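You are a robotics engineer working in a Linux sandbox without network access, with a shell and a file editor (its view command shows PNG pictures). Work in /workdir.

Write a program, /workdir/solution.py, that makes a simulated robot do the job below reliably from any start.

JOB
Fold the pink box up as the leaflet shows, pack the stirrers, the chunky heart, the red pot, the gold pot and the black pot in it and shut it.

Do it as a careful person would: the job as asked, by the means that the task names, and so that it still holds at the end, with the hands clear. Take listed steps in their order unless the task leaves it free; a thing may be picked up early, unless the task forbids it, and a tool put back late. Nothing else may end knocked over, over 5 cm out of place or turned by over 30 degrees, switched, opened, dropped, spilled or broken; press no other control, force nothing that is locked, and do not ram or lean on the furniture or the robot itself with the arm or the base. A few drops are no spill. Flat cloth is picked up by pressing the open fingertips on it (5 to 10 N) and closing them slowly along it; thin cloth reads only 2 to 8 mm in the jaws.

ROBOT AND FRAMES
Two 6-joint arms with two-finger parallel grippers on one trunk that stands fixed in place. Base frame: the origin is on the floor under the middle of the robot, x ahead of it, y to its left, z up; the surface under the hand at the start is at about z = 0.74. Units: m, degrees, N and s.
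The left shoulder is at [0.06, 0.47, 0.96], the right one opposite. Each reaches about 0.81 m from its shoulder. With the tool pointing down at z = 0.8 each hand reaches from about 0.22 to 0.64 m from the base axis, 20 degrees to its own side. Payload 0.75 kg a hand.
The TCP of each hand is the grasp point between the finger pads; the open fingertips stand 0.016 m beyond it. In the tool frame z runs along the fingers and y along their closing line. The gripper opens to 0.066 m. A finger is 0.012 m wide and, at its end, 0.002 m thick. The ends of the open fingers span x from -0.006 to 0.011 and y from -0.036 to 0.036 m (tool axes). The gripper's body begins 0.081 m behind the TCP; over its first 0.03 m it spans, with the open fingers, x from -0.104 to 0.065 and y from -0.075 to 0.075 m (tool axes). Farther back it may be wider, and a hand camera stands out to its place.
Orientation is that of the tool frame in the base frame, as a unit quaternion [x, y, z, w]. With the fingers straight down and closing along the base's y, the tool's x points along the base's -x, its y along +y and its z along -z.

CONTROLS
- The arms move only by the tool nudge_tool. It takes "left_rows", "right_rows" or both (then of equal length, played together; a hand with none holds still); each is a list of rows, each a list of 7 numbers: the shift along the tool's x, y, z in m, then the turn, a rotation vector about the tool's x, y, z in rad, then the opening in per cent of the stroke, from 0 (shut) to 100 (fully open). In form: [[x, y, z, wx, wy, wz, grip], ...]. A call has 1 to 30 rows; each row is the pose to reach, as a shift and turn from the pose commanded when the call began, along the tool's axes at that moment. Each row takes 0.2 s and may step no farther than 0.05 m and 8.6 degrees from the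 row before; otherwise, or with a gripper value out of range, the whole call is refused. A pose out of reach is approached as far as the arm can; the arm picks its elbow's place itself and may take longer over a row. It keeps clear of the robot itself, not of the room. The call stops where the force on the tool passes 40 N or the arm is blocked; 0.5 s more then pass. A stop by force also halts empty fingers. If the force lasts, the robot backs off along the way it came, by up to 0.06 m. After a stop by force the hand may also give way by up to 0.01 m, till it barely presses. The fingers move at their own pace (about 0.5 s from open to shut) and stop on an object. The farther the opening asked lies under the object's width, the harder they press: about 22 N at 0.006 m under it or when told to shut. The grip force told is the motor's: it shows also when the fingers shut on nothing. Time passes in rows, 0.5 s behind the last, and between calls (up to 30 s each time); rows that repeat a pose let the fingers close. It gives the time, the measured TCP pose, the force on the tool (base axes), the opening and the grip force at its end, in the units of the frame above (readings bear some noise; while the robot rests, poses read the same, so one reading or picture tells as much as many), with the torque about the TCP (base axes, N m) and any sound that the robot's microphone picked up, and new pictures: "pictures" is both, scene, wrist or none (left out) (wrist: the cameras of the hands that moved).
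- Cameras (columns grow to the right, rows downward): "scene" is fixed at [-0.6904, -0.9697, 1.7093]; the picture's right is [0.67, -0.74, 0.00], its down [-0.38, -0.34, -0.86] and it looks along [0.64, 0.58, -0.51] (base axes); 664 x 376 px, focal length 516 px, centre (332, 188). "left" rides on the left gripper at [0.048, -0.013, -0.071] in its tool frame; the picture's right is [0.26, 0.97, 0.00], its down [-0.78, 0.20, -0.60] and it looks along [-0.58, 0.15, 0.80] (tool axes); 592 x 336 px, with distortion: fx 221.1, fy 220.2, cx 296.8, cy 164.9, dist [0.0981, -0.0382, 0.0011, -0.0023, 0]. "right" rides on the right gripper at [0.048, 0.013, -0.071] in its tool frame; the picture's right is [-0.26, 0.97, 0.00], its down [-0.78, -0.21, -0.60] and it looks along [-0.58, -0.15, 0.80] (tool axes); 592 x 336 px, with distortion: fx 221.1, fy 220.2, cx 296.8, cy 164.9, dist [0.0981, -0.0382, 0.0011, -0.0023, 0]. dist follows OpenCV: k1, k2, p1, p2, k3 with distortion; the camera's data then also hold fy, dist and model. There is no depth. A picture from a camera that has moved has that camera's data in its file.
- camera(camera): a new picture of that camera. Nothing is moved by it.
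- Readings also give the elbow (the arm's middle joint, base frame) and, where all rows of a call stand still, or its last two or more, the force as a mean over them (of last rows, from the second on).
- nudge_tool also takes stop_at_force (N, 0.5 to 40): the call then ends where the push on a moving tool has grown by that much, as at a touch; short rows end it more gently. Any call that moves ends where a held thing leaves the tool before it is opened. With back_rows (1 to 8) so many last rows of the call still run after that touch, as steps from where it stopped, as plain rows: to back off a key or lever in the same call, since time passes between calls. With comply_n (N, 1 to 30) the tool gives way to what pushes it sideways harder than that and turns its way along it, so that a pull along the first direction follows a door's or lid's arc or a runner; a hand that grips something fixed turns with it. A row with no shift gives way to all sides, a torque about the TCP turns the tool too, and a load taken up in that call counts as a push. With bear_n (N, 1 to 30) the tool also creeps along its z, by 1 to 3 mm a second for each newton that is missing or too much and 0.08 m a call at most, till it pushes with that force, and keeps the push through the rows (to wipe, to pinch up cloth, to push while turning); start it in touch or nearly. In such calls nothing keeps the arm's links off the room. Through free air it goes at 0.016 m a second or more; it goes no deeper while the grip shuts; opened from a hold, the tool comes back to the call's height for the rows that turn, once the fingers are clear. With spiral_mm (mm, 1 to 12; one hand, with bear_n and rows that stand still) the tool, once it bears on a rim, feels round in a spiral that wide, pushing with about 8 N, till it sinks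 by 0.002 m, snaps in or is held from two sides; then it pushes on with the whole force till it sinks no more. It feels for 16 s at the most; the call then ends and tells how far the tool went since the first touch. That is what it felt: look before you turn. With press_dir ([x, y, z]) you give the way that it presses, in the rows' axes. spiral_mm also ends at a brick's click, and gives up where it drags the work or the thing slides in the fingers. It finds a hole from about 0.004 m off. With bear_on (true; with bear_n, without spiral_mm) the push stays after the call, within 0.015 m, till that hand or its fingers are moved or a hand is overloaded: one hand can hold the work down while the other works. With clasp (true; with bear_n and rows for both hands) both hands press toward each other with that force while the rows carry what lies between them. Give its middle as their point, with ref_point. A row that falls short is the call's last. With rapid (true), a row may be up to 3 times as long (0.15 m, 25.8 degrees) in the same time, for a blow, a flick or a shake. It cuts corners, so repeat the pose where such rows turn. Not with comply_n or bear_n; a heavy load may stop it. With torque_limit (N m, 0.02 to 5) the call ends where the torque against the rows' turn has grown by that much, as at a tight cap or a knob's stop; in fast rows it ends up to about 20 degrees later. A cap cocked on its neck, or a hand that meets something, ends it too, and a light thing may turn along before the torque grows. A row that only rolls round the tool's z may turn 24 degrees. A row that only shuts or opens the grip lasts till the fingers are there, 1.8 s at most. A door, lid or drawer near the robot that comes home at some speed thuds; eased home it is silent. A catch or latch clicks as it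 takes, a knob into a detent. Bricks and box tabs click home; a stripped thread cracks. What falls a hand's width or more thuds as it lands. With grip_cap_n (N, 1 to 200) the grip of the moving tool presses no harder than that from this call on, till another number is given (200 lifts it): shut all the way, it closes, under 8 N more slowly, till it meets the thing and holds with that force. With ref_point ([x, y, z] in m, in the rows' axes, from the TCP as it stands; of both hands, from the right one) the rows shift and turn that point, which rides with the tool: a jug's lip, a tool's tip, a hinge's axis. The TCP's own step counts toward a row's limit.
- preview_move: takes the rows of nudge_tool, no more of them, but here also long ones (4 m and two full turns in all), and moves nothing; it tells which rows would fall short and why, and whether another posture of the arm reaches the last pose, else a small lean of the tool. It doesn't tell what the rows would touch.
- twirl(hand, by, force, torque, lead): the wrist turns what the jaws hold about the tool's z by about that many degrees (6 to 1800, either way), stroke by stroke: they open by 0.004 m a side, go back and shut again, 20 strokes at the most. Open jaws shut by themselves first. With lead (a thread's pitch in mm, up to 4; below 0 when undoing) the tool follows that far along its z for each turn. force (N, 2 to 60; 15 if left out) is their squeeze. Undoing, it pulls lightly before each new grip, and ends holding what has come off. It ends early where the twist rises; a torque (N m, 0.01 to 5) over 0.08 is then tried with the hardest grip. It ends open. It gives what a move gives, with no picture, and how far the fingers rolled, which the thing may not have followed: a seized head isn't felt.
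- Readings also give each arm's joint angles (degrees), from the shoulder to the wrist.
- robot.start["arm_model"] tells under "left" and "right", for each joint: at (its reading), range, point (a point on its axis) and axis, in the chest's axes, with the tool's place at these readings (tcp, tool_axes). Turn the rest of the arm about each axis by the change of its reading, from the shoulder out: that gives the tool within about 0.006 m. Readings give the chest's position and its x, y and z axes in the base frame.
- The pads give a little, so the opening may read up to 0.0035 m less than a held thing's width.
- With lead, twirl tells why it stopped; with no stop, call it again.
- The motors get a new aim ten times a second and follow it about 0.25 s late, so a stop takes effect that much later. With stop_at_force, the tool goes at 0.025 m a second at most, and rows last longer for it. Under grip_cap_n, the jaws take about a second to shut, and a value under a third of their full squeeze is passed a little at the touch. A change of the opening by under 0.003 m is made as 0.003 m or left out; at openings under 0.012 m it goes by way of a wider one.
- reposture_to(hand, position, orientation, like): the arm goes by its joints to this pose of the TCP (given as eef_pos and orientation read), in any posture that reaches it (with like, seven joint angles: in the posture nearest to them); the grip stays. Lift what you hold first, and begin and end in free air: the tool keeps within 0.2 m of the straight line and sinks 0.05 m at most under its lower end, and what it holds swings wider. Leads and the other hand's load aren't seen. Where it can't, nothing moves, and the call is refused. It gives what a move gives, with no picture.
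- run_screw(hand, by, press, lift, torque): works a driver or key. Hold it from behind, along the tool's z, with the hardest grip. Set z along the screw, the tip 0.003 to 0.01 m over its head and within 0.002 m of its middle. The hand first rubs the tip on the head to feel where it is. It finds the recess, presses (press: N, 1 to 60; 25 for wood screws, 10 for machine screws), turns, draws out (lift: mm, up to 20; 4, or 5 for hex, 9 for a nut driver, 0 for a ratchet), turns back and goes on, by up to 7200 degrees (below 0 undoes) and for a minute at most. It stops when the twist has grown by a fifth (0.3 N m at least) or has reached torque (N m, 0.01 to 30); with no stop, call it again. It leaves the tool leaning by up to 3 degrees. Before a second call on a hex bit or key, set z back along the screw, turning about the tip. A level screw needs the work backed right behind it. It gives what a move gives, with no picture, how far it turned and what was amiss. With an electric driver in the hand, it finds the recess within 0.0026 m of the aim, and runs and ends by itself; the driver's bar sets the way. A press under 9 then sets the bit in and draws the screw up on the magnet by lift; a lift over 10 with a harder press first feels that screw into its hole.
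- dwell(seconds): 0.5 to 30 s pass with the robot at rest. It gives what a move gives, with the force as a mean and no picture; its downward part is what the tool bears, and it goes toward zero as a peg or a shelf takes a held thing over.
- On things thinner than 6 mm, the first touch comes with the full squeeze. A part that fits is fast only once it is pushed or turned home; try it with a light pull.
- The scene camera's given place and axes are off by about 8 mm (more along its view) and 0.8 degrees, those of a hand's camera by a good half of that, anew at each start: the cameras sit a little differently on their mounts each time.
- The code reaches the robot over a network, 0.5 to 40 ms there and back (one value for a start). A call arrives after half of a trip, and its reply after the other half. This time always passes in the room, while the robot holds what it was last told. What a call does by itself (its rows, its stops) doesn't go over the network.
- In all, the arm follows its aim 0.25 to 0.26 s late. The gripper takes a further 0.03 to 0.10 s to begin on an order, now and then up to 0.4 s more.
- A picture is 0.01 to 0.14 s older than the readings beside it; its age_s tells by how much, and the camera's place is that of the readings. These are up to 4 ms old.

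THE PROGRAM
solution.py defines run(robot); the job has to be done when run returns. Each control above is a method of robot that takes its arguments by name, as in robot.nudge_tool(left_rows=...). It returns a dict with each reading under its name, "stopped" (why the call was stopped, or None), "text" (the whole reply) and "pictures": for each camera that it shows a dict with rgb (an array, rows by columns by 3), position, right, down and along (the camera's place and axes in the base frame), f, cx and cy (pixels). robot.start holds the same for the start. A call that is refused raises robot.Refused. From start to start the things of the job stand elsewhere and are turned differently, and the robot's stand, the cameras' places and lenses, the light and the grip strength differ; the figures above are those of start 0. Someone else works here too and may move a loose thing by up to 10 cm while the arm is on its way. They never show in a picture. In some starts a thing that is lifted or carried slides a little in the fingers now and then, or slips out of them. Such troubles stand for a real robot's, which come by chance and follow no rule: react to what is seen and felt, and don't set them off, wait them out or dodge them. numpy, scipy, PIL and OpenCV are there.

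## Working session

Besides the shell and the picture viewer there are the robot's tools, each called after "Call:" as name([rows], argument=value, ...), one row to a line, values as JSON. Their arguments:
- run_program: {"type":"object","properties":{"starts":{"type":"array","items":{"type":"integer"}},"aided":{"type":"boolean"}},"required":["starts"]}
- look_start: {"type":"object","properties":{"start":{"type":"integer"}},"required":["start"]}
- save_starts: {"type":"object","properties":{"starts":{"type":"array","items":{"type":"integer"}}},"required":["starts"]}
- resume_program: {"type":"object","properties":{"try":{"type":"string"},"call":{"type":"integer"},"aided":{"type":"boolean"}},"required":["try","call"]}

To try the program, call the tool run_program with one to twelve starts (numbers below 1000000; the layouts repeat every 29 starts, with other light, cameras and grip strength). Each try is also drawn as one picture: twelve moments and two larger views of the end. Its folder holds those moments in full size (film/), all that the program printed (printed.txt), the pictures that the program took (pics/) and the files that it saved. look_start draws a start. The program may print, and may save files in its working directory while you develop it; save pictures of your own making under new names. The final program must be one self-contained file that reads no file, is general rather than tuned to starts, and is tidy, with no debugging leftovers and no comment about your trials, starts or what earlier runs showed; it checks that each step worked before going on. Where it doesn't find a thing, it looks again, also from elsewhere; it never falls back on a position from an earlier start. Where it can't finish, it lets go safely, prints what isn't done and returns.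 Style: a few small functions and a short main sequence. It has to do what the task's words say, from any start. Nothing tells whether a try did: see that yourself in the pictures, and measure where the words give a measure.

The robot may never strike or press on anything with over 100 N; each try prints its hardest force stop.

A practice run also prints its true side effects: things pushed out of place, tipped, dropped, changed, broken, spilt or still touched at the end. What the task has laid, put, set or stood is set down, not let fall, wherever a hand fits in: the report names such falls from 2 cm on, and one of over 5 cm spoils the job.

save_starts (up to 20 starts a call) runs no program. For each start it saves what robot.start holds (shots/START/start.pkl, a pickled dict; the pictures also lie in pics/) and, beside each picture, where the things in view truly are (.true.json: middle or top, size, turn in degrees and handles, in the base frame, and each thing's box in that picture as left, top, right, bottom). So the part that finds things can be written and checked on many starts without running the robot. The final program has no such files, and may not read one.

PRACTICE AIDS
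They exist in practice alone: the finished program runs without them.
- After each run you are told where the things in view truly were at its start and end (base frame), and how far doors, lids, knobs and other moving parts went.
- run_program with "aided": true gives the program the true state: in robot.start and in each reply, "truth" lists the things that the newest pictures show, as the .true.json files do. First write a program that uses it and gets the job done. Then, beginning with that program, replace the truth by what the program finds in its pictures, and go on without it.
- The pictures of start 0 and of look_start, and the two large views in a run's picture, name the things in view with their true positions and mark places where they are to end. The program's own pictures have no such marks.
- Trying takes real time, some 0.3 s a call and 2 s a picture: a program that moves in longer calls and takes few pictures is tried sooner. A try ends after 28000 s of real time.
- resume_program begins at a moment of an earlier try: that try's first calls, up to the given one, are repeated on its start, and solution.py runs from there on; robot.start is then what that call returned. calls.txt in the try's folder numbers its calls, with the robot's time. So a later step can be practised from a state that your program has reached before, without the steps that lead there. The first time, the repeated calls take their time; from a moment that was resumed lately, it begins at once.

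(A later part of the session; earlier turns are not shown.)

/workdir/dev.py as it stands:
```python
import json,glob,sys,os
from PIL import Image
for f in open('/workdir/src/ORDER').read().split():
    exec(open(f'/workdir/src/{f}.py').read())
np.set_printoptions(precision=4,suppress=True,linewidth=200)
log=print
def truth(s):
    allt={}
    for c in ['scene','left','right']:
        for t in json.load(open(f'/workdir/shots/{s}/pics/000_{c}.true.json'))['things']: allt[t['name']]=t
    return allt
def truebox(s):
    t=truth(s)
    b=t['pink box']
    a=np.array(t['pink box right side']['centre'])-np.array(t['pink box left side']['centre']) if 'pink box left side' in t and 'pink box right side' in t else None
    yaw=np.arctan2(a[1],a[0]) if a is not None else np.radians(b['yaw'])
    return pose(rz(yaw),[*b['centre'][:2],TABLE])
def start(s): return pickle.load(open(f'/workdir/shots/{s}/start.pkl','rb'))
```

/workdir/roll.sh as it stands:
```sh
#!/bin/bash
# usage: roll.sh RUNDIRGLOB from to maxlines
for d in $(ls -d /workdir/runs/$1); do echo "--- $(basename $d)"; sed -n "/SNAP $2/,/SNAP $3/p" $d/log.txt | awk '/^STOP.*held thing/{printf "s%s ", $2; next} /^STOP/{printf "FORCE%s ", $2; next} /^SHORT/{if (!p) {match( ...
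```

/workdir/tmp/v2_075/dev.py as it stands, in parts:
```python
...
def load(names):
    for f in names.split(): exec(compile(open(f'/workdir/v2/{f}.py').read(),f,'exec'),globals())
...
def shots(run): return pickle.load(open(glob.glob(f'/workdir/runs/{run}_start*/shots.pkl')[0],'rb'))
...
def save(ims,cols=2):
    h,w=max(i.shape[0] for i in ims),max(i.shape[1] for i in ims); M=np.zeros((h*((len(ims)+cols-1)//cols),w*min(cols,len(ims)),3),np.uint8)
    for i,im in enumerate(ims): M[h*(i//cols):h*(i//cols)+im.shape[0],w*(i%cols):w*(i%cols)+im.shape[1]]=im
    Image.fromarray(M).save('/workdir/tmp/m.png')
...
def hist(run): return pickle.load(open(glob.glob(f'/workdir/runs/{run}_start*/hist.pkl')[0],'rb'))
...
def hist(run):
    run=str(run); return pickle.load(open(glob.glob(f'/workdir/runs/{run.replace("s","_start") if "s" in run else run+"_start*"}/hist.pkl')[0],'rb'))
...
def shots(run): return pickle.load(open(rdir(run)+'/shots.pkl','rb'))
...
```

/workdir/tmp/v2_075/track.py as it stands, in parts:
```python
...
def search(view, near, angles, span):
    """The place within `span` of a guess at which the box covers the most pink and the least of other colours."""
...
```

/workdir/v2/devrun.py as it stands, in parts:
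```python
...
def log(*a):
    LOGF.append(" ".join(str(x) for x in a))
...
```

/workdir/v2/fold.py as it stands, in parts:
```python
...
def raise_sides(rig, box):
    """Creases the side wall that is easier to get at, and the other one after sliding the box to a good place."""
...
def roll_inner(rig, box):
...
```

```bash
cd /workdir && cat tmp/a5.py; for d in runs/07[2-6]_start*; do echo -n "$(basename $d) "; sed -n '/SNAP raise_front/,/SNAP roll_inner/p' $d/log.txt | grep -E "stroke|over" | sed 's/  */ /g' | cut -d' ' -f2- | tr '\n' ';' | cut -c1-70 | tr '\n' ' '; sed -n '/SNAP roll_inner/,/SNAP crease_lid/p' $d/log.txt | grep -E "loose|pressed" | head -2 | awk '{printf "%s %s ", $4,$5}'; sed -n '/SNAP roll_inner/,/SNAP crease_lid/p' $d/log.txt | grep -E "pressed" | head -1 | sed 's/.*R //; s/  */ /g' | tr '\n' ' ';  sed -n '/SNAP roll_inner/,/SNAP crease_lid/p' $d/log.txt | grep -c "pressed"; done
```

```text
import re,glob,pickle,numpy as np
for d in sorted(glob.glob('/workdir/runs/07[345]_*')):
    L=open(d+'/log.txt').read()
    m=re.search(r'SNAP roll_inner(.*?)SNAP crease_lid',L,re.S)
    if not m: continue
    t=m[1]; h={k:r for k,c,r in pickle.load(open(d+'/hist.pkl','rb'))}
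    def tr(n,name):
        for k in range(n,0,-1):
            for x in h.get(k,{}).get('truth') or []:
                if x['name']=='pink box '+name: return x
    n0=int(re.findall(r'\[(\d+)\] #\d+r',t.split('roll (')[0])[-1]); n1=int(re.search(r'\[(\d+)\] loose',t)[1])
    ns=[int(x) for x in re.findall(r'\[(\d+)\] +roll',t)][:5]
    seq=' '.join(f"{tr(n,'wall top')['now']:.0f}/{tr(n,'inner wall')['now']:.0f}" for n in ns)
    dy=(tr(n1,'right front ear')['centre'][1]-tr(n0,'right front ear')['centre'][1])*1e3
    pr=re.findall(r'pressed FW\d+ WT(\d+).*R \[ *\S+ +(\S+) +([\d.]+)',t)
    print(d[14:].replace('_start','s'),seq,'| loose',re.search(r'loose FW\d+ WT(\d+)',t)[1],'dy',round(dy),'|',' '.join(f'{float(y):.0f},{float(z):.0f}' for w,y,z in pr), len(re.findall('pinched',t)))
072_start2 stroke 36 4.7 IW=14 WT=27 ; WT70 IW109 WT69 IW110 [ 83.1 -79.5 55.6] 26.3 1
072_start21 stroke 36 4.4 IW=16 WT=27 ; WT70 IW107 WT69 IW108 [ 78.4 -80.3 56.7] 27.5 1
072_start23 stroke 36 4.1 IW=14 WT=29 ; WT70 IW106 WT69 IW107 [ 81.9 -77.2 54. ] 28.8 1
072_start8 stroke 36 5.9 IW=14 WT=26 ; WT70 IW108 WT69 IW109 [ 82.1 -79.2 54.9] 25.4 1
073_start10 stroke 36 4.7 IW=15 WT=27 ; WT53 IW121 WT69 IW108 [ 81. -78.5 55.7] 28.0 1
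073_start12 stroke 36 7.0 IW=14 WT=27 ; WT67 IW109 WT69 IW108 [ 80.6 -80. 56.5] 25.2 1
073_start14 stroke 36 5.8 IW=14 WT=27 ; WT70 IW109 WT69 IW110 [ 80.6 -78. 55.5] 26.5 1
073_start15 stroke 36 4.8 IW=15 WT=29 ; WT70 IW109 WT69 IW109 [ 82.9 -79.4 56.2] 28.2 1
073_start4 0
073_start5 0
073_start7 stroke 36 4.3 IW=14 WT=28 ; WT70 IW104 WT69 IW105 [ 80.4 -79.5 55.9] 28.9 1
073_start9 stroke 36 4.6 IW=16 WT=27 ; WT70 IW105 WT69 IW106 [ 80.4 -78.7 54.9] 23.3 1
074_start12 stroke 36 6.3 IW=14 WT=28 ; WT70 IW108 WT69 IW109 [ 79.7 -80.1 57.1] 27.9 1
074_start16 stroke 36 3.5 IW=14 WT=27 ; WT70 IW108 WT69 IW109 [ 83. -80.5 55.5] 25.7 1
074_start17 stroke 36 5.3 IW=15 WT=27 ; WT65 IW110 WT69 IW107 [ 79.5 -77.9 55.5] 29.5 2
074_start4 stroke 36 5.1 IW=14 WT=27 ;stroke 36 5.5 IW=13 WT=35 ; WT71 IW102 WT70 IW104 [ 80.1 -78.4 55.6] 28.8 1
074_start5 stroke 36 6.1 IW=14 WT=30 ; WT68 IW108 WT69 IW108 [ 84.1 -82.2 56.2] 26.8 1
074_start9 stroke 36 4.8 IW=15 WT=26 ; WT71 IW104 WT70 IW105 [ 80.6 -79.2 55.1] 30.0 1
075_start16 stroke 36 5.0 IW=15 WT=26 ; WT70 IW108 WT69 IW109 [ 80.6 -78. 55.5] 25.7 1
075_start18 stroke 36 4.1 IW=15 WT=28 ; WT69 IW107 WT69 IW107 [ 80.3 -79. 55.5] 26.9 1
075_start19 stroke 36 4.9 IW=15 WT=27 ; WT71 IW104 WT69 IW105 [ 78.9 -78.7 56.3] 27.5 3
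075_start22 stroke 36 5.1 IW=14 WT=27 ; WT55 IW121 WT56 IW120 [ 84.9 -69. 40.7] 21.4 4
075_start24 stroke 36 4.6 IW=14 WT=27 ;stroke 36 5.4 IW=13 WT=35 ; WT70 IW109 WT69 IW109 [ 80.6 -79.9 56. ] 26.5 1
075_start26 stroke 36 5.7 IW=14 WT=27 ; WT66 IW108 WT69 IW106 [ 81.7 -79.3 56.1] 27.8 1
075_start27 stroke 36 4.4 IW=15 WT=28 ; WT70 IW107 WT69 IW108 [ 81.5 -79.6 54.9] 25.3 1
075_start28 stroke 36 5.9 IW=14 WT=28 ; WT69 IW107 WT69 IW108 [ 80.5 -76.5 55.9] 28.0 1
076_start16 stroke 36 5.3 IW=14 WT=28 ; WT54 IW120 WT66 IW110 [ 84.6 -70.5 41.4] 21.3 7
076_start29 stroke 36 5.5 IW=14 WT=28 ; WT70 IW106 WT69 IW106 [ 81.5 -78.8 53.8] 26.8 1
076_start30 stroke 36 5.9 IW=14 WT=28 ; WT70 IW105 WT69 IW106 [ 81.4 -79.7 55.1] 27.6 1
076_start32 stroke 36 4.5 IW=15 WT=28 ; WT70 IW107 WT69 IW108 [ 80.3 -78.5 55.5] 26.2 1
076_start40 stroke 36 3.2 IW=15 WT=30 ; WT69 IW106 WT69 IW106 [ 80.3 -78.4 54.1] 27.0 1
076_start42 stroke 36 5.4 IW=14 WT=26 ; WT53 IW121 WT58 IW117 [ 84.7 -71.1 43. ] 21.5 8
076_start49 stroke 36 4.2 IW=15 WT=27 ; WT70 IW109 WT69 IW109 [ 81.1 -80.1 56.2] 28.0 1
076_start50 stroke 36 4.5 IW=15 WT=28 ; WT70 IW109 WT69 IW109 [ 80.1 -78. 55.4] 27.9 1
```

```bash
cd /workdir && sed -i 's/07\[345\]/07[3456]/' tmp/a5.py && python3 tmp/a5.py; cat tmp/a1.py
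```

```text
073s10 14/2 38/13 33/83 33/99 43/122 | loose 53 dy 0 | -78,56 1
073s12 14/2 37/12 75/31 76/69 77/92 | loose 67 dy -1 | -80,56 1
073s14 14/2 37/12 81/20 89/50 89/74 | loose 70 dy -2 | -78,56 1
073s15 15/2 37/12 79/27 87/56 87/77 | loose 70 dy -2 | -79,56 1
073s7 14/2 40/12 81/25 89/55 88/75 | loose 70 dy -2 | -80,56 1
073s9 14/5 35/15 79/32 82/62 83/82 | loose 70 dy -1 | -79,55 1
074s12 15/2 41/12 78/35 84/62 83/82 | loose 70 dy -2 | -80,57 1
074s16 14/2 36/12 83/19 93/47 94/67 | loose 70 dy -2 | -80,56 1
074s17 14/2 38/12 70/36 73/70 69/100 | loose 65 dy 1 | -78,56 -78,54 1
074s4 19/2 38/10 81/23 90/52 87/76 | loose 71 dy -2 | -78,56 1
074s5 15/2 41/12 75/34 80/67 79/89 | loose 68 dy -2 | -82,56 1
074s9 13/2 39/12 80/24 90/51 88/75 | loose 71 dy -2 | -79,55 1
075s16 14/2 38/12 78/26 89/54 87/77 | loose 70 dy -3 | -78,56 1
075s18 14/2 36/12 79/21 81/64 82/84 | loose 69 dy -1 | -79,56 1
075s19 13/2 38/12 78/15 91/50 90/73 | loose 71 dy -1 | -79,56 -78,56 -81,57 2
075s22 14/2 41/12 41/75 40/99 45/122 | loose 55 dy 4 | -69,41 -70,41 -66,38 -80,56 1
075s24 18/1 40/11 79/21 85/58 83/82 | loose 70 dy -2 | -80,56 1
075s26 14/2 37/12 73/33 76/69 73/97 | loose 66 dy -1 | -79,56 1
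075s27 14/2 37/12 83/17 92/46 94/66 | loose 70 dy -3 | -80,55 2
075s28 15/2 36/12 79/22 80/67 81/85 | loose 69 dy -1 | -76,56 1
076s16 14/2 36/13 35/79 35/102 44/122 | loose 54 dy 1 | -70,41 -87,53 -82,51 -84,53 -82,51 -80,47 -79,55 5
076s29 14/2 36/12 76/32 85/59 85/80 | loose 70 dy 0 | -79,54 1
076s30 14/2 38/12 78/25 84/58 85/79 | loose 70 dy -2 | -80,55 1
076s32 14/2 39/12 77/30 80/64 82/85 | loose 70 dy -2 | -78,56 1
076s40 16/2 41/12 77/36 83/64 84/82 | loose 69 dy 0 | -78,54 1
076s42 14/2 35/12 44/72 42/100 46/121 | loose 53 dy 3 | -71,43 -83,53 -81,50 -82,49 -85,53 -83,50 -69,41 -82,55 2
076s49 14/2 40/12 82/32 89/59 82/84 | loose 70 dy -2 | -80,56 1
076s50 14/1 39/12 79/24 85/57 81/85 | loose 70 dy -2 | -78,55 1
exec(open('v2/dev.py').read())
run=sys.argv[1]; a,b=int(sys.argv[3]),int(sys.argv[4]); hand=sys.argv[5] if len(sys.argv)>5 else 'right'
n,rig,box,_=state(run,sys.argv[2]); arm=rig.arms[hand=='right']
names=sys.argv[6].split(',') if len(sys.argv)>6 else []
for k,c,r in hist(run):
    if a<=k<=b and hand+'_orientation' in r:
        arm.note(r); t={x['name'].replace('pink box ',''):x for x in r.get('truth') or []}; B=t.get('pink box')
        print(k,c[:5],(apply(arm.tool(),TIP)*1e3-[0,0,740]).round().astype(int),round(arm.gap*1e3,1),arm.squeeze,arm.force.round().astype(int),B and (round(B['centre'][0]*1e3),round(B['centre'][1]*1e3),B['yaw'],B['tilt']),[round(t[x]['now']) for x in names if x in t], (r['stopped'] or '')[:30])
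```

```bash
cd /workdir && cat > tmp/a6.py <<'EOF'
import re,glob,pickle,sys,numpy as np
for d in sorted(glob.glob('/workdir/runs/'+sys.argv[1])):
    L=open(d+'/log.txt').read()
    m=re.search(r'SNAP roll_inner(.*?)SNAP crease_lid',L,re.S)
    if not m: continue
    t=m[1]; h={k:r for k,c,r in pickle.load(open(d+'/hist.pkl','rb'))}
    def tr(n,name):
        for k in range(n,0,-1):
            for x in h.get(k,{}).get('truth') or []:
                if x['name']=='pink box '+name: return x['now']
    ns=[int(x) for x in re.findall(r'\[(\d+)\] +roll',t)][:4]
    ns=[ns[0],ns[1]-2,ns[1]-1,ns[1],ns[1]+1,ns[2]]
    print(d[14:].replace('_start','s').ljust(7),' | '.join(f"{tr(n,'front wall'):.0f} {tr(n,'wall top'):.0f}/{tr(n,'inner wall'):.0f} L{tr(n,'left side'):.0f},{tr(n,'left front ear'):.0f} R{tr(n,'right side'):.0f},{tr(n,'right front ear'):.0f}" for n in (ns[0],ns[3],ns[4],ns[5])))
EOF
python3 tmp/a6.py '07[3-6]_*'
```

```text
073s10  76 14/2 L79,86 R86,88 | 91 38/13 L79,97 R86,104 | 87 39/55 L80,91 R86,89 | 88 33/83 L82,90 R86,89
073s12  75 14/2 L83,87 R86,88 | 91 37/12 L83,94 R85,98 | 88 71/14 L85,94 R86,93 | 87 75/31 L87,92 R87,92
073s14  76 14/2 L81,87 R86,88 | 91 37/12 L81,95 R86,95 | 90 68/14 L85,97 R86,94 | 87 81/20 L88,92 R88,91
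073s15  76 15/2 L83,87 R86,88 | 91 37/12 L83,93 R86,94 | 85 76/13 L86,91 R87,89 | 85 79/27 L88,90 R88,90
073s7   76 14/2 L82,87 R86,88 | 91 40/12 L82,95 R86,98 | 87 78/13 L86,93 R87,91 | 87 81/25 L88,92 R88,92
073s9   74 14/5 L83,87 R86,88 | 91 35/15 L83,94 R86,96 | 88 73/17 L86,94 R87,92 | 87 79/32 L88,92 R88,91
074s12  75 15/2 L83,87 R86,88 | 91 41/12 L83,95 R86,98 | 87 78/14 L87,94 R87,92 | 87 78/35 L88,92 R88,91
074s16  75 14/2 L83,87 R86,88 | 91 36/12 L83,93 R86,93 | 90 67/12 L85,98 R87,94 | 90 83/19 L89,96 R88,94
074s17  76 14/2 L80,86 R85,88 | 91 38/12 L80,96 R85,102 | 89 60/22 L83,95 R85,93 | 86 70/36 L86,92 R86,92
074s4   73 19/2 L82,86 R86,88 | 91 38/10 L82,94 R86,92 | 88 73/13 L86,95 R87,92 | 89 81/23 L88,95 R88,93
074s5   76 15/2 L84,87 R86,88 | 91 41/12 L84,94 R86,95 | 88 74/14 L86,95 R86,94 | 90 75/34 L88,95 R88,94
074s9   77 13/2 L83,87 R86,88 | 91 39/12 L83,94 R86,96 | 88 72/13 L85,95 R86,92 | 89 80/24 L88,96 R88,94
075s16  76 14/2 L83,87 R86,88 | 91 38/12 L83,94 R86,97 | 90 72/14 L86,98 R87,95 | 91 78/26 L88,97 R88,96
075s18  74 14/2 L84,87 R86,88 | 91 36/12 L84,93 R86,95 | 86 75/13 L86,93 R86,91 | 88 79/21 L88,94 R87,93
075s19  76 13/2 L75,86 R86,88 | 91 38/12 L76,99 R86,102 | 91 66/13 L83,107 R86,96 | 90 78/15 L88,108 R88,97
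075s22  75 14/2 L80,86 R86,88 | 91 41/12 L79,97 R86,99 | 90 43/46 L81,96 R86,91 | 90 41/75 L83,93 R86,91
075s24  74 18/1 L76,85 R86,88 | 91 40/11 L77,99 R86,94 | 90 67/13 L83,105 R86,94 | 89 79/21 L89,103 R88,95
075s26  75 14/2 L80,86 R86,88 | 91 37/12 L80,96 R86,98 | 88 65/24 L84,95 R86,92 | 88 73/33 L87,94 R87,93
075s27  76 14/2 L81,87 R87,88 | 91 37/12 L81,95 R87,91 | 88 72/14 L85,94 R87,90 | 87 83/17 L88,93 R88,93
075s28  74 15/2 L82,86 R86,88 | 91 36/12 L82,94 R86,93 | 88 72/13 L85,94 R86,92 | 86 79/22 L88,92 R87,91
076s16  75 14/2 L78,87 R86,88 | 91 36/13 L78,97 R86,100 | 90 36/54 L80,95 R86,91 | 90 35/79 L82,93 R86,91
076s29  76 14/2 L81,86 R86,88 | 91 36/12 L81,95 R86,94 | 87 73/15 L86,93 R86,92 | 87 76/32 L88,92 R87,92
076s30  75 14/2 L83,87 R85,88 | 91 38/12 L83,94 R85,97 | 87 74/14 L86,94 R86,92 | 88 78/25 L88,94 R87,94
076s32  75 14/2 L84,87 R86,88 | 91 39/12 L84,94 R86,95 | 86 74/14 L86,92 R86,91 | 85 77/30 L87,90 R87,90
076s40  75 16/2 L83,87 R86,88 | 91 41/12 L83,94 R86,95 | 85 78/14 L86,91 R87,89 | 86 77/36 L88,90 R88,90
076s42  74 14/2 L80,86 R86,88 | 91 35/12 L80,96 R86,96 | 89 44/48 L81,94 R86,90 | 89 44/72 L83,92 R86,90
076s49  75 14/2 L82,87 R86,88 | 91 40/12 L82,94 R86,93 | 87 79/14 L87,94 R87,91 | 87 82/32 L89,91 R88,90
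076s50  76 14/1 L76,86 R86,88 | 91 39/12 L77,98 R86,94 | 87 72/13 L84,101 R87,90 | 87 79/24 L89,100 R87,92
```

```bash
cd /workdir && cat > tmp/a7.py <<'EOF'
import re,glob,pickle,sys,numpy as np
for d in sorted(glob.glob('/workdir/runs/'+sys.argv[1])):
    L=open(d+'/log.txt').read()
    snaps={a:int(b) for a,b in re.findall(r'SNAP (\w+) (\d+)',L)}
    if 'crease_lid' not in snaps: continue
    h={k:r for k,c,r in pickle.load(open(d+'/hist.pkl','rb'))}
    seq=[(k,x['now']) for k in sorted(h) for x in h[k].get('truth') or [] if x['name']=='pink box left side']
    def at(n): return [v for k,v in seq if k<=n][-1]
    t=re.search(r'SNAP raise_sides(.*?)SNAP fold_ears',L,re.S)[1]
    overs=re.findall(r'over (\d+) (\S+) .*?LS=(\d+)',t); seen=re.findall(r'LS:(\d+)/(\d+)',t)
    n=int(re.findall(r'\[(\d+)\] +roll',L)[0])
    ears=[v for k,v in seq if snaps['fold_ears']<=k<=snaps['raise_front']]
    print(d[14:].replace('_start','s').ljust(7),[f"{a}>{c}" for a,b,c in overs],['/'.join(s) for s in seen[-3:]],'ears',round(at(snaps['fold_ears'])),round(min(ears)),round(max(ears)),'front',round(at(snaps['raise_front'])),round(at(snaps['roll_inner'])),round(at(n)))
EOF
python3 tmp/a7.py '07[4-6]_*'
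```

```text
074s12  ['112>111', '140>125', '140>140'] ['64/65', '75/76', '83/83'] ears 83 83 92 front 83 83 83
074s16  ['124>129', '140>142'] ['75/76', '74/75', '84/84'] ears 84 84 91 front 84 84 83
074s17  ['126>134', '140>127'] ['79/79', '78/78', '81/81'] ears 80 80 92 front 81 81 80
074s4   ['114>114', '140>140'] ['37/37', '65/66', '82/83'] ears 83 83 92 front 83 83 82
074s5   ['115>113', '140>137', '140>142'] ['65/66', '79/80', '84/85'] ears 85 85 91 front 85 84 84
074s9   ['115>115', '140>142'] ['38/37', '67/67', '84/84'] ears 84 84 91 front 84 84 83
075s16  ['127>127', '140>140'] ['71/72', '70/71', '83/83'] ears 83 83 92 front 84 83 83
075s18  ['113>114', '140>141'] ['36/36', '66/66', '83/84'] ears 83 83 92 front 84 84 84
075s19  ['111>112', '140>139'] ['65/66', '81/81', '81/81'] ears 81 81 92 front 82 75 75
075s22  ['114>114', '140>118', '140>128', '140>127'] ['76/76', '78/78', '80/80'] ears 79 79 92 front 80 80 80
075s24  ['113>112', '140>140'] ['36/36', '65/65', '82/83'] ears 82 82 92 front 83 76 76
075s26  ['114>115', '140>142'] ['37/36', '67/68', '84/84'] ears 84 84 91 front 85 80 80
075s27  ['112>108', '140>141'] ['35/35', '63/63', '83/84'] ears 84 84 91 front 84 81 81
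075s28  ['110>106', '140>140'] ['34/33', '61/62', '82/83'] ears 82 82 91 front 83 83 82
076s16  ['123>126', '140>141'] ['74/74', '72/73', '84/84'] ears 84 84 92 front 84 78 78
076s29  ['116>116', '140>139'] ['38/38', '67/68', '81/81'] ears 81 81 92 front 82 81 81
076s30  ['113>110', '140>140'] ['64/64', '62/64', '82/83'] ears 83 83 92 front 84 83 83
076s32  ['116>115', '140>143'] ['38/37', '66/67', '84/85'] ears 85 85 91 front 85 84 84
076s40  ['121>117', '140>141'] ['68/69', '67/68', '83/84'] ears 84 84 91 front 84 83 83
076s42  ['125>127', '140>124', '140>126'] ['74/75', '79/79', '80/80'] ears 80 80 92 front 80 80 80
076s49  ['123>127', '140>142'] ['74/75', '73/74', '83/83'] ears 83 83 90 front 83 83 82
076s50  ['124>126', '140>143'] ['74/74', '73/74', '84/85'] ears 85 85 91 front 85 76 76
```

```bash
cd /workdir && ./roll.sh '076_start50' raise_front roll_inner 30; python3 tmp/a1.py 076s50 raise_front 257 292 left "left side,right side,front wall,left front ear,right front ear,wall top" | cut -c1-150; ./roll.sh '076_start42' raise_sides fold_ears 60 | tail -22
```

```text
--- 076_start50
== SNAP raise_front 257
[259] #23r 0.87 [357 -200 181] [3 3 0] WT:1/-0
[264] seat floor 3.4 gap 59.1/58.4 9.0 
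[270] stroke 36 4.5 IW=15 WT=28 
[275] #24r 0.88 [358 -203 183] [3 2 0] WT:12/11
[281] #25l 0.87 [360 -205 183] [4 0 0] 
[283] under [-0.0009 -0.1884 0.0027] 
[286] front held FW=96 LFE=124 LS=76 RFE=117 
[292] #26r 0.83 [359 -203 183] [3 2 0] FW:55/54
== SNAP roll_inner 292
257 nudge [298 273 225] 0.0 23.6 [ 6 -6  0] (354, -203, -179.0, 0) [85, 76, 86, 87] 
258 nudge [298 275 224] 0.0 23.5 [ 5 -5  0] (354, -203, -179.0, 0) [85, 76, 0, 86, 87, 0] 
260 nudge [298 275 224] 0.0 23.3 [ 4 -4  0] (354, -203, -179.0, 0) [85, 76, 0, 86, 87, 0] 
261 nudge [298 275 224] 0.0 23.9 [ 4 -5 -1] (354, -203, -179.0, 0) [85, 76, 0, 86, 87, 0] 
262 nudge [297 275 224] 0.0 23.7 [ 4 -4 -1] (354, -203, -179.0, 0) [85, 76, 0, 86, 87, 0] 
263 nudge [297 275 224] 0.0 23.2 [ 3 -4 -2] (354, -203, -179.0, 0) [85, 76, 0, 86, 87, 0] 
264 nudge [297 275 224] 0.0 23.6 [ 3 -3 -1] (354, -202, -179.0, 0) [85, 76, 0, 86, 87, 1] 
265 nudge [297 275 224] 0.0 23.6 [ 3 -3 -1] (354, -202, -179.0, 0) [85, 76, 0, 86, 87, 1] 
266 nudge [297 275 224] 0.0 23.5 [ 2 -2 -1] (355, -204, -178.0, 0) [85, 76, 0, 86, 87, 8] 
267 nudge [297 275 224] 0.0 24.1 [ 3 -3 -1] (355, -205, -178.0, 0) [85, 76, 0, 86, 87, 13] 
268 nudge [297 275 224] 0.0 23.8 [ 3 -2 -1] (355, -206, -178.0, 0) [85, 76, 0, 86, 87, 20] 
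269 nudge [297 275 225] 0.0 23.9 [ 2 -2 -1] (355, -206, -178.0, 0) [85, 76, 0, 86, 87, 28] 
270 dwell [297 276 225] 0.0 23.7 [ 1 -2  0] (355, -206, -178.0, 0) [85, 76, 0, 86, 87, 28] 
271 nudge [297 276 225] 0.0 24.0 [ 1 -1 -1] (355, -205, -178.0, 0) [85, 76, 0, 86, 87, 11] 
272 nudge [297 276 225] 0.0 23.5 [ 2 -2 -1] (356, -206, -178.0, 0) [85, 76, 0, 86, 87, 11] 
273 nudge [297 276 225] 0.0 23.6 [ 1 -2 -1] (356, -206, -178.0, 0) [85, 76, 0, 86, 87, 11] 
274 nudge [297 276 225] 0.0 23.9 [ 2 -2 -1] (356, -206, -178.0, 0) [85, 76, 0, 86, 87, 11] 
276 nudge [297 276 225] 0.0 23.4 [ 0 -1  0] (356, -206, -178.0, 0) [85, 76, 0, 86, 87, 11] 
277 nudge [297 276 225] 0.0 23.6 [ 0 -1  0] (356, -206, -178.0, 0) [85, 76, 0, 86, 87, 11] 
278 nudge [297 276 225] 0.0 23.7 [ 2 -1 -1] (356, -205, -178.0, 0) [85, 76, 0, 86, 87, 11] 
279 nudge [297 276 225] 0.0 23.7 [ 1  0 -1] (356, -205, -178.0, 0) [85, 76, 0, 86, 87, 11] 
280 nudge [271 -68 152] 66.0 0.1 [-5 13  0] (356, -205, -178.0, 0) [85, 76, 0, 86, 87, 11] 
282 nudge [353 -15  36] 66.0 0.1 [-2  2  4] (356, -205, -178.0, 0) [85, 76, 0, 86, 87, 11] 
283 nudge [355 -41  25] 66.0 0.1 [-7 10  4] (356, -205, -178.0, 0) [85, 76, 0, 86, 87, 11] 
284 nudge [ 366 -107   58] 66.0 0.1 [-8 18  3] (357, -205, -178.0, 0) [85, 76, 47, 86, 87, 14] 
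285 nudge [ 367 -146   73] 66.0 0.0 [-10  20   8] (357, -205, -178.0, 0) [79, 75, 94, 122, 109, 13] 
286 dwell [ 367 -147   73] 66.0 0.2 [-6 16  8] (357, -205, -178.0, 0) [76, 74, 96, 124, 117, 13] 
287 nudge [351 -30 149] 66.0 0.0 [-1  1 -7] (357, -205, -178.0, 0) [76, 74, 54, 86, 87, 13] 
288 nudge [351 -30 150] 66.0 0.1 [ 0 -1 -5] (356, -205, -178.0, 0) [76, 74, 54, 86, 87, 13] 
289 nudge [351 -30 150] 66.0 0.1 [ 1 -2 -6] (356, -205, -178.0, 0) [76, 74, 54, 86, 87, 13] 
290 nudge [299 270 225] 66.0 0.0 [ 5 -6  2] (356, -205, -178.0, 0) [76, 74, 54, 86, 87, 13] 
291 nudge [299 271 224] 66.0 0.0 [ 5 -6  1] (356, -205, -178.0, 0) [76, 74, 54, 86, 87, 13] 
[104] #7r 0.85 [345 -203 180] [2 -8 -1] LS:0/0
[109] seat floor 2.4 gap 59.8/59.3 0.1 
[113] stroke 28 0.1 LS=8 
[118] #8r 0.86 [345 -202 179] [1 -7 0] LS:8/8
[123] seat floor 1.8 gap 58.9/59.1 5.4 
[130] stroke 44 6.0 LS=56 
[135] #9r 0.85 [342 -204 178] [2 -8 -1] LS:30/29
[140] seat floor 1.7 gap 53.3/53.4 4.8 
[143] stroke 20 0.1 LS=88 
[148] #10r 0.86 [338 -203 179] [1 -7 -1] LS:44/44
[153] seat floor 1.9 gap 57.7/58.0 0.0 
[158] over 125 0.0 LS=127 
[163] #11r 0.87 [337 -202 179] [2 -7 -1] LS:74/75
[168] seat floor 1.9 gap 54.2/53.9 0.0 
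s172 s173 [175] over 140 1.2 LS=124 
[180] #12r 0.87 [321 -202 179] [3 -8 -1] LS:79/79
[185] seat floor 2.3 gap 49.6/49.9 0.6 
s189 s190 [192] over 140 0.4 LS=126 
[197] #13r 0.86 [308 -202 179] [4 -8 -1] LS:80/80
[199] #14r 0.87 [308 -202 179] [4 -8 -1] 
[207] #15r 0.86 [360 -201 180] [3 -8 -1] 
== SNAP fold_ears 207
```

```bash
cd /workdir && grep -h "front held" runs/07[4-6]_*/log.txt | awk '{$1="";print}' | sort | cut -c14-70 | tr '\n' '|'; echo; python3 tmp/a1.py 076s42 raise_sides 164 193 right "left side,left front ear,left back ear" | cut -c1-150;  python3 tmp/a1.py 076s49 raise_sides 160 185 right "left side,left front ear,left back ear" | cut -c1-150
```

```text
W=88|W=88 LFE=89|W=89 LFE=89 RFE=90|W=89 LFE=90 RFE=90|W=89 LFE=90 RFE=90|W=89 LFE=90 RFE=91|W=90 LFE=90 RFE=91|W=91 LFE=92 RFE=92|W=91 LFE=92 RFE=92|W=91 LFE=96 RFE=93|W=91 LFE=96 RFE=93|W=91 LFE=96 RFE=94|W=91 LFE=99 RFE=94|W=92 IW=1 LFE=100 RFE=98|W=92 LFE=104 RFE=96|W=92 LFE=105 RFE=96|W=93 LFE=119 RFE=111|W=94 LFE=120 LS=80 RFE=111|W=95 LFE=121 LS=78 RFE=113|W=96 IW=1 LFE=121 LS=75 RFE=124|W=96 LFE=122 RFE=121|W=96 LFE=124 LS=76 RFE=117|
164 nudge [ 425 -243   79] 65.4 0.1 [-8 -5  1] (335, -195, 179.0, 0) [75, 0, 0] 
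165 nudge [ 424 -241   16] 65.4 0.2 [0 0 3] (335, -195, 179.0, 0) [75, 0, 0] 
166 nudge [ 421 -243    2] 65.7 0.4 [2 0 7] (335, -195, 179.0, 0) [75, 0, 0] 
167 nudge [ 421 -243    2] 65.7 0.1 [ 5  2 23] (335, -195, 179.0, 0) [75, 0, 0] 
168 nudge [ 415 -243    2] 54.2 0.0 [ 7  4 14] (335, -195, 179.0, 0) [75, 0, 0] 
169 nudge [ 413 -243    8] 50.5 0.0 [ 6  5 14] (335, -195, 179.0, 0) [90, 0, 0] 
170 nudge [ 408 -243   12] 43.1 0.0 [ 3  5 15] (336, -195, 179.0, 0) [108, 0, 0] 
171 nudge [ 403 -242   13] 32.5 0.0 [-3 -3 29] (336, -195, 179.0, 0) [130, 0, 0] 
172 nudge [ 405 -243   13] 23.9 2.4 [1 0 2] (335, -195, 179.0, 0) [133, -1, -1] stopped in row 3 (right hand):
173 repos [ 407 -243   15] 23.9 1.1 [1 1 2] (335, -195, 179.0, 0) [130, -1, -1] stopped (right hand): the held
174 repos [ 407 -243   15] 23.9 0.9 [ 0 -1  0] (334, -195, 179.0, 0) [128, -1, -1] 
175 dwell [ 408 -243   16] 23.9 1.2 [1 0 0] (333, -195, 179.0, 0) [124, -1, -1] 
176 nudge [ 404 -244   11] 22.6 0.0 [ 6  0 12] (323, -195, 179.0, 0) [122, -1, -1] 
177 nudge [ 424 -243   13] 66.0 0.2 [-7 -4  3] (318, -194, 180.0, 0) [79, -1, -1] 
178 nudge [ 426 -243   81] 66.0 0.1 [ 1  1 -6] (318, -194, 180.0, 0) [79, -1, -1] 
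179 nudge [ 372 -353  119] 66.0 0.0 [ 7  4 -4] (318, -194, 180.0, 0) [79, -1] 
181 nudge [ 406 -242   78] 60.1 0.0 [-6 -6  1] (318, -194, 180.0, 0) [79, -1, -1] 
182 nudge [ 403 -241   14] 60.1 0.1 [2 1 3] (318, -194, 180.0, 0) [79, -1, -1] 
183 nudge [ 401 -242    2] 60.1 0.0 [-4 -2 11] (318, -194, 180.0, 0) [79, -1, -1] 
184 nudge [ 401 -242    1] 60.5 0.4 [ 0  0 24] (318, -194, 180.0, 0) [79, -1, -1] 
185 nudge [ 396 -242    2] 49.6 0.6 [ 5  2 15] (318, -194, 180.0, 0) [79, -1, -1] 
186 nudge [ 395 -242    8] 49.0 0.0 [ 4  4 14] (318, -194, 180.0, 0) [91, -1, -1] 
187 nudge [ 391 -242   12] 42.2 0.1 [ 1  4 15] (318, -194, 180.0, 0) [110, -1, -1] 
188 nudge [ 385 -241   13] 32.5 0.1 [-4 -4 27] (318, -194, 180.0, 0) [132, -1, -1] 
189 nudge [ 387 -241   13] 24.8 1.7 [ 1 -1  2] (317, -194, 180.0, 0) [134, -1, -1] stopped in row 3 (right hand):
190 repos [ 389 -241   14] 24.8 1.1 [1 2 2] (317, -194, 180.0, 0) [130, -1, -1] stopped (right hand): the held
191 repos [ 390 -242   15] 24.8 1.3 [2 2 2] (317, -194, 180.0, 0) [128, -1, -1] 
192 dwell [ 390 -242   16] 24.8 0.4 [2 0 2] (317, -194, 180.0, 0) [126, -1, -1] 
193 nudge [ 386 -244   12] 23.9 0.0 [ 5  0 10] (307, -195, 180.0, 0) [122, -1, -1] 
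160 nudge [ 317 -212   28] 1.8 32.4 [1 2 5] (415, -190, 178.0, 0) [74, 0] 
161 nudge [ 251 -227   27] 1.8 32.1 [ 5  5 -3] (348, -201, 179.0, 0) [74, 0] 
162 nudge [ 250 -227   27] 44.5 0.1 [1 1 0] (347, -201, 179.0, 0) [74, 0] 
163 nudge [ 249 -228   97] 44.5 0.2 [-1  0 -6] (347, -201, 179.0, 0) [74, 0] 
164 nudge [ 306 -349  120] 66.0 0.2 [ 6  4 -4] (347, -201, 179.0, 0) [74, 0] 
166 nudge [ 388 -348  122] 66.0 0.0 [-8 -2  0] (347, -201, 179.0, 0) [74, 0, 0] 
168 nudge [ 435 -236   78] 66.0 0.1 [-9 -7  1] (347, -201, 179.0, 0) [74, 0, 0] 
169 nudge [ 436 -236   17] 66.0 0.0 [1 0 3] (347, -201, 179.0, 0) [74, 0, 0] 
170 nudge [ 434 -238    2] 66.0 0.1 [3 0 9] (347, -201, 179.0, 0) [74, 0, 0] 
171 nudge [ 434 -238    2] 65.8 0.1 [ 0 -2 23] (347, -201, 179.0, 0) [74, 0, 0] 
172 nudge [ 429 -238    2] 55.4 0.8 [ 6  2 16] (347, -201, 179.0, 0) [74, 0, 0] 
173 nudge [ 425 -238    8] 48.6 0.1 [ 8  5 11] (347, -201, 179.0, 0) [92, 0, 0] 
174 nudge [ 421 -238   12] 42.1 0.0 [ 6  6 12] (347, -201, 179.0, 0) [110, 0, 0] 
175 nudge [ 415 -238   13] 32.2 0.1 [ 1 -2 24] (348, -201, 179.0, 0) [132, 0, 0] 
176 nudge [ 414 -238   12] 24.4 7.5 [ 4 -4 24] (348, -201, 179.0, 0) [141, -10, -10] 
177 dwell [ 414 -238   12] 23.9 0.5 [ 6 -2 24] (346, -202, 179.0, 0) [142, -15, -15] 
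178 nudge [ 415 -238   13] 24.2 1.6 [0 0 3] (346, -202, 179.0, 0) [137, -8, -8] stopped in row 1 (right hand):
179 repos [ 416 -238   13] 24.2 1.3 [0 1 3] (346, -202, 179.0, 0) [137, -6, -7] 
180 repos [ 416 -238   14] 24.2 1.2 [ 0 -2  0] (346, -202, 179.0, 0) [135, -4, -4] 
181 nudge [ 437 -238   12] 65.5 0.0 [-8 -4  3] (345, -201, 179.0, 0) [83, -4, -4] 
182 nudge [ 438 -239   81] 65.5 0.1 [-1  1 -5] (345, -201, 179.0, 0) [83, -4, -4] 
183 nudge [ 388 -348  119] 65.5 0.1 [ 9  4 -2] (345, -201, 179.0, 0) [83, -4, -4] 
185 nudge [ 387 -348  120] 65.5 0.0 [ 9  2 -2] (345, -201, 179.0, 0) [83, -4, -4] 
```

```bash
cd /workdir && cat > tmp/a8.py <<'EOF'
import re,glob,pickle,sys,numpy as np
n=0
for d in sorted(glob.glob('/workdir/runs/0[67]*_*')):
    try: H=pickle.load(open(d+'/hist.pkl','rb')); L=open(d+'/log.txt').read()
    except Exception: continue
    if 'SNAP shut' not in L and 'gripped' not in L: continue
    n+=1; last={}
    for k,c,r in H:
        for x in r.get('truth') or []:
            if 'box' in x['name'] and x['name']!='pink box': continue
            p=np.array(x['centre'])
            if x['name'] in last and x['name']!='pink box':
                q,k0,yaw=last[x['name']]
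                if 0.012<np.linalg.norm(p-q)<0.15 and abs(p[2]-q[2])<0.004 and p[2]<0.76 and q[1]>0.05: print(d[14:],k0,k,x['name'],q[:2],p[:2],yaw,x['yaw'],round(np.linalg.norm(p-q),3))
            last[x['name']]=p,k,x['yaw']
print(n)
EOF
python3 tmp/a8.py; cat tmp/cov.py | head -30; cat tmp/sub.py
```

```text
071_start25 618 619 gold pot [0.283 0.216] [0.28  0.192] -89.0 -88.0 0.024
071_start25 619 620 gold pot [0.28  0.192] [0.275 0.151] -88.0 -89.0 0.041
071_start8 805 806 gold pot [0.345 0.183] [0.334 0.213] -3.0 -2.0 0.032
071_start8 806 807 gold pot [0.334 0.213] [0.325 0.24 ] -2.0 -1.0 0.028
074_start12 326 327 black pot [0.416 0.12 ] [0.439 0.103] -158.0 -157.0 0.029
074_start12 327 328 black pot [0.439 0.103] [0.486 0.07 ] -157.0 -162.0 0.057
075_start16 328 329 stirrers [0.503 0.084] [0.524 0.064] -69.0 -68.0 0.029
075_start16 329 330 stirrers [0.524 0.064] [0.573 0.016] -68.0 -68.0 0.069
075_start18 627 628 red pot [0.318 0.14 ] [0.376 0.115] -164.0 -157.0 0.063
075_start26 617 618 chunky heart [0.59  0.353] [0.58  0.418] 159.0 166.0 0.066
076_start30 598 599 chunky heart [0.314 0.184] [0.239 0.224] 116.0 126.0 0.085
076_start42 721 722 stirrers [0.418 0.23 ] [0.469 0.223] 139.0 138.0 0.051
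076_start42 723 724 stirrers [0.475 0.219] [0.468 0.206] 138.0 138.0 0.015
076_start42 724 725 stirrers [0.468 0.206] [0.483 0.221] 138.0 137.0 0.021
076_start50 641 642 red pot [0.424 0.228] [0.483 0.19 ] -118.0 -113.0 0.07
33
exec(open('v2/dev.py').read()); load('hands')
ST=pickle.load(open('shots/0/start.pkl','rb')); ARMS={h:Arm(h,ST) for h in HANDS}
def cov(hand,tool,A,names,work,occl=None):
    arm=ARMS[hand]; v=View(ST['pictures'][hand],arm); cam=tool@arm.mount
    Ts=frames(A); o,p,al,ac,cut=visible_edges(Ts,cam[:3,3],1/221); P=placed(Ts[o],p)
    keep=np.intersect1d(np.unique(np.c_[v.pixels(cam,P)//3,p[:,2]],axis=0,return_index=True)[1],np.flatnonzero(v.shows(cam,P)))
    o,p,al,ac,P=o[keep],p[keep],al[keep],ac[keep],P[keep]
    xy,n,_=cross_lines(v,cam,P,al,ac,1)
    ns=[k for k in PANELS if k in names or A.get(k)]
    sp=np.r_[.01,.01,.06,CAMERA_SPREAD,[15 if k in names else 2 for k in ns]]
    def st(x): return inv(slid(np.eye(4),x))@cam@twist(x[3:9]),{**A,**{k:A.get(k,0)+a for k,a in zip(ns,x[9:])}}
    def r(x):
        T,B=st(x); return (v.pixels(T,placed(frames(B)[o],p))*n).sum(1)
    def out(x):
        T,B=st(x); return np.r_[apply(T@inv(cam),work)*1e3,[B[k] for k in names]]
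    E=np.diag(sp)*1e-3; z=np.zeros(len(sp))
    J=np.column_stack([(r(e)-r(z))*1e3 for e in E]); G=np.column_stack([(out(e)-out(z))*1e3 for e in E])
    C=np.linalg.inv(J.T@J/1.5**2+np.eye(len(sp)))
    return len(o),np.sqrt(np.diag(G@C@G.T))
TRAY={'front wall':90,'wall top':92,'inner wall':87,**{f'{s} side':90 for s in SIDE.values()},**{f'{s} {e} ear':88 for s in SIDE.values() for e in END.values()}}
def best(hand,poses,states,names,work,n=5):
    res=[]
    for key,T in poses.items():
        cs=[cov(hand,T,A,names,work) for A in states]; m=np.max([c[1] for c in cs],0)
        res.append((np.linalg.norm(m[:2])+m[2]*.5+m[3:].sum()*.4,key,min(c[0] for c in cs),m.round(1)))
    res.sort(key=lambda r:r[0]); print(names,work)
    for r in res[:n]: print('  ',*r[1:])
if __name__=='__main__':
  for s in (-1,1):
    nm=f'{SIDE[s]} side'
def sub(p,*pairs):
    s=open(p).read()
    for a,b in pairs:
        assert s.count(a)==1,(p,a,s.count(a))
        s=s.replace(a,b)
    open(p,'w').write(s)
```

```bash
cd /workdir && python3 tmp/a1.py 074s12 roll_inner 324 330 left | cut -c1-120; ./roll.sh 074_start12 roll_inner crease_lid 8; python3 tmp/a1.py 075s16 roll_inner 326 332 left | cut -c1-120;  ./roll.sh 075_start16 roll_inner crease_lid 8; ./roll.sh 076_start42 pack shut 40
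```

```text
324 nudge [307  63 149] 66.0 0.1 [-6  8  0] (392, -80, 179.0, 0) [] 
326 nudge [458 128 128] 60.1 0.0 [-10   5   2] (392, -80, 179.0, 0) [] 
327 nudge [457 129  62] 60.1 0.0 [0 0 4] (392, -80, 179.0, 0) [] 
328 nudge [457 105  64] 60.1 0.1 [-8  7  1] (392, -80, 179.0, 0) [] 
329 nudge [459  82  74] 59.8 0.1 [-9  9  3] (392, -80, 179.0, 0) [] 
330 nudge [459  51  82] 59.8 0.1 [-8 11  2] (391, -80, 179.0, 0) [] 
--- 074_start12
== SNAP roll_inner 308
[310] #28r 0.83 [370 -202 181] [-2 2 0] 
[318] #29r 0.87 [388 -77 180] [-3 3 0] 
[325] #30l 0.82 [388 -79 180] [-4 1 1] RS:87/86
[330] roll (-14, 94) [-16 93] 0.0598 0.1 [-8.4 11 1.7] FW=75 IW=2 WT=15 
[333] roll (33, 76) [32 79] 0.0598 0.1 [-10.9 13.4 3.8] FW=91 IW=12 LFE=95 RFE=98 WT=41 
[335] roll (34, 50) [31 46] 0.0459 1.9 [-4.7 5.4 9.7] FW=87 IW=35 LFE=92 LS=88 RFE=91 WT=78 
[337] roll (33, 33) [29 22] 0.0412 1.2 [-6.1 7.5 6 ] IW=62 LFE=89 RS=89 WT=84 
326 nudge [307  63 149] 65.8 0.1 [-6  8  0] (388, -82, 180.0, 0) [] 
328 nudge [458 126 127] 59.8 0.1 [-9  6  0] (388, -82, 180.0, 0) [] 
329 nudge [457 127  64] 59.8 0.1 [ 2 -1  4] (388, -82, 180.0, 0) [] 
330 nudge [455 101  64] 59.8 0.2 [-9  7  1] (388, -82, 180.0, 0) [] 
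331 nudge [458  79  73] 59.8 0.0 [-9  9  2] (388, -82, 180.0, 0) [] 
332 nudge [457  49  83] 59.6 0.0 [-11  11   0] (388, -82, 180.0, 0) [] 
--- 075_start16
== SNAP roll_inner 310
[312] #29r 0.85 [367 -209 182] [-1 3 0] 
[320] #30r 0.79 [387 -78 180] [-2 3 0] 
[327] #31l 0.87 [386 -80 180] [-2 2 0] RS:87/86
[332] roll (-14, 94) [-16 96] 0.0596 0.0 [-10.7 11 -0.5] FW=76 IW=2 WT=14 
[335] roll (33, 76) [31 81] 0.0596 0.1 [-9.7 13.2 4.7] FW=91 IW=12 LFE=94 RFE=97 WT=38 
[337] roll (34, 50) [33 49] 0.0458 2.5 [-5.1 7.5 9.8] IW=26 LFE=97 LS=88 WT=78 
[339] roll (33, 33) [30 23] 0.0409 1.5 [-7.7 8.4 6.2] FW=88 IW=54 LFE=90 RFE=90 RS=89 WT=89 
--- 076_start42
== SNAP pack 699
[701] #54 stir 0.81 [424 224] (([6, -6]), 0)
[703] #55 chun 0.43 [400 253] (([95, -44]), 0)
[705] #56 stir 0.67 [710 222] (([292, -8]), 0) chun 0.48 [454 211] (([149, -86]), 0)
[707] #57 chun 0.93 [311 292] (([6, -5]), 0)
[709] #58 blac 0.53 [327 123] (([5, -5]), 0)
[711] #59 blac 0.41 [699 247] (([377, 119]), 0)
[713] #60 blac 0.22 [445 451] (([123, 323]), 0)
[715] #61 blac 0.75 [327 123] (([5, -5]), 0)
[717] #62l 0.71 [376 -74 180] [2 -6 0] 
[719] #63 stir 0.77 [425 224] (([7, -6]), 0)
[721] #64 stir 0.77 [425 223] (([7, -7]), 0)
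[724] gripped 0.0 
[728] #65l 0.71 [376 -74 180] [2 -6 0] 
[730] #66 stir 0.79 [485 221] (([7, -5]), 0)
[732] #67 stir 0.78 [484 220] (([6, -6]), 0)
[735] gripped 0.0189 
[739] put 0.0189 [-5.9 9.9 5.5] 
[743] #68l 0.68 [375 -73 180] [2 -5 0] 
[745] #69 stir 0.77 [323 -71] (([3, -9]), 0)
[747] #70l 0.68 [375 -73 180] [2 -5 0] 
[749] #71 chun 0.93 [312 293] (([7, -4]), 0)
[751] #72 chun 0.94 [311 293] (([6, -4]), 0)
[754] gripped 0.0468 
[758] put 0.0468 [-6.3 10.6 4.7] 
[762] #73l 0.67 [375 -73 180] [2 -5 0] 
[764] #74 chun 0.87 [419 -112] (([4, -11]), 0)
[766] #75l 0.66 [375 -73 180] [2 -5 0] 
[768] #76 red 0.93 [363 383] (([7, -5]), 0)
[770] #77 red 0.96 [364 382] (([8, -6]), 0)
[773] gripped 0.0325 
[778] put 0.0325 [-9.8 20.8 4 ] 
[782] #78l 0.68 [375 -73 180] [2 -5 0] LFE:83/90
[784] #79 red 0.91 [358 -119] (([3, -7]), 0)
[786] #80l 0.68 [375 -73 180] [2 -5 0] LFE:84/90
[788] #81 gold 0.86 [307 191] (([6, -3]), 0)
[790] #82 gold 0.94 [307 189] (([6, -5]), 0)
[793] gripped 0.0325 
[797] put 0.0325 [-1.7 0.3 3.7] 
[801] #83l 0.69 [375 -73 180] [2 -5 0] LFE:82/90
```

```bash
cd /workdir && cat > tmp/a9.py <<'EOF'
import re,glob,sys,numpy as np
good,bad={},{}
for d in sorted(glob.glob('/workdir/runs/'+sys.argv[1])):
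    try: L=open(d+'/log.txt').read()
    except Exception: continue
    for line in L.split('\n'):
        for m in re.finditer(r'(stir|chun|red |gold|blac) (-?[\d.]+) \[ *(-?\d+) +(-?\d+)\] \(\(\[ *(-?\d+), +(-?\d+)\]',line):
            e=np.hypot(int(m[5]),int(m[6])); (good if e<20 else bad).setdefault(m[1],[]).append((float(m[2]),d[14:].replace('_start','s'),line.split()[1],int(m[3]),int(m[4])))
for k in good:
    g=sorted(good[k]); b=sorted(bad.get(k,[]),reverse=True)
    print(k,len(g),'low',[x[:3] for x in g[:5]],np.percentile([x[0] for x in g],[10,50]).round(2)); print('   bad',len(b),b[:7])
EOF
python3 tmp/a9.py '07[1-6]_*'
```

```text
stir 131 low [(0.37, '076s30', '#90'), (0.45, '071s23', '#62'), (0.45, '071s23', '#77'), (0.5, '071s23', '#58'), (0.5, '071s23', '#73')] [0.65 0.76]
   bad 55 [(0.67, '076s42', '#56', 710, 222), (0.67, '074s12', '#81', 311, -85), (0.66, '071s23', '#67', 709, 235), (0.66, '071s23', '#64', 703, 240), (0.61, '071s23', '#68', 735, 223), (0.54, '075s27', '#50', 705, 205), (0.54, '071s23', '#70', 699, 224)]
chun 133 low [(0.49, '076s49', '#53'), (0.53, '074s4', '#58'), (0.62, '074s9', '#53'), (0.65, '075s27', '#52'), (0.69, '076s30', '#66')] [0.86 0.92]
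   bad 18 [(0.48, '076s42', '#56', 454, 211), (0.48, '074s12', '#54', 706, 43), (0.47, '075s22', '#58', 709, 81), (0.43, '076s42', '#55', 400, 253), (0.4, '076s50', '#55', 554, 309), (0.4, '075s27', '#54', 321, 330), (0.38, '076s32', '#50', 487, 259)]
red  134 low [(0.01, '075s22', '#72'), (0.05, '075s16', '#75'), (0.06, '075s16', '#71'), (0.06, '075s16', '#79'), (0.06, '075s16', '#83')] [0.09 0.91]
   bad 6 [(0.23, '075s28', '#55', 623, 319), (0.22, '076s30', '#52', 482, 266), (0.22, '076s16', '#63', 614, 320), (0.22, '074s16', '#55', 615, 321), (0.22, '074s12', '#58', 444, 456), (0.22, '074s12', '#57', 613, 321)]
gold 89 low [(0.41, '074s5', '#58'), (0.53, '074s9', '#74'), (0.58, '071s25', '#73'), (0.59, '071s25', '#51'), (0.62, '073s14', '#72')] [0.8  0.86]
   bad 10 [(0.23, '075s26', '#54', 492, 265), (0.23, '071s25', '#52', 637, 308), (0.22, '075s26', '#55', 621, 319), (0.22, '074s5', '#60', 597, 159), (0.22, '074s5', '#57', 601, 317), (0.22, '074s5', '#56', 476, 269), (0.22, '071s6', '#52', 484, 265)]
blac 81 low [(0.53, '076s42', '#58'), (0.72, '074s9', '#78'), (0.73, '075s27', '#78'), (0.75, '076s42', '#61'), (0.76, '073s14', '#76')] [0.78 0.83]
   bad 4 [(0.42, '076s30', '#55', 646, 133), (0.41, '076s42', '#59', 699, 247), (0.24, '076s30', '#54', 319, 207), (0.22, '076s42', '#60', 445, 451)]
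```

```bash
cd /workdir && cat > tmp/v1.py <<'EOF'
exec(open('v2/dev.py').read())
ims=[]
for a in sys.argv[1:]:
    run,i=a.split('#'); s=shots(run)[int(i)]; ims.append(s['pic']['rgb'][::-1,::-1])
save(ims,2)
EOF
python3 tmp/v1.py 076s42#56 076s42#63 071s23#67 071s23#62 076s30#90 074s12#81
```

```text
(no output)
```

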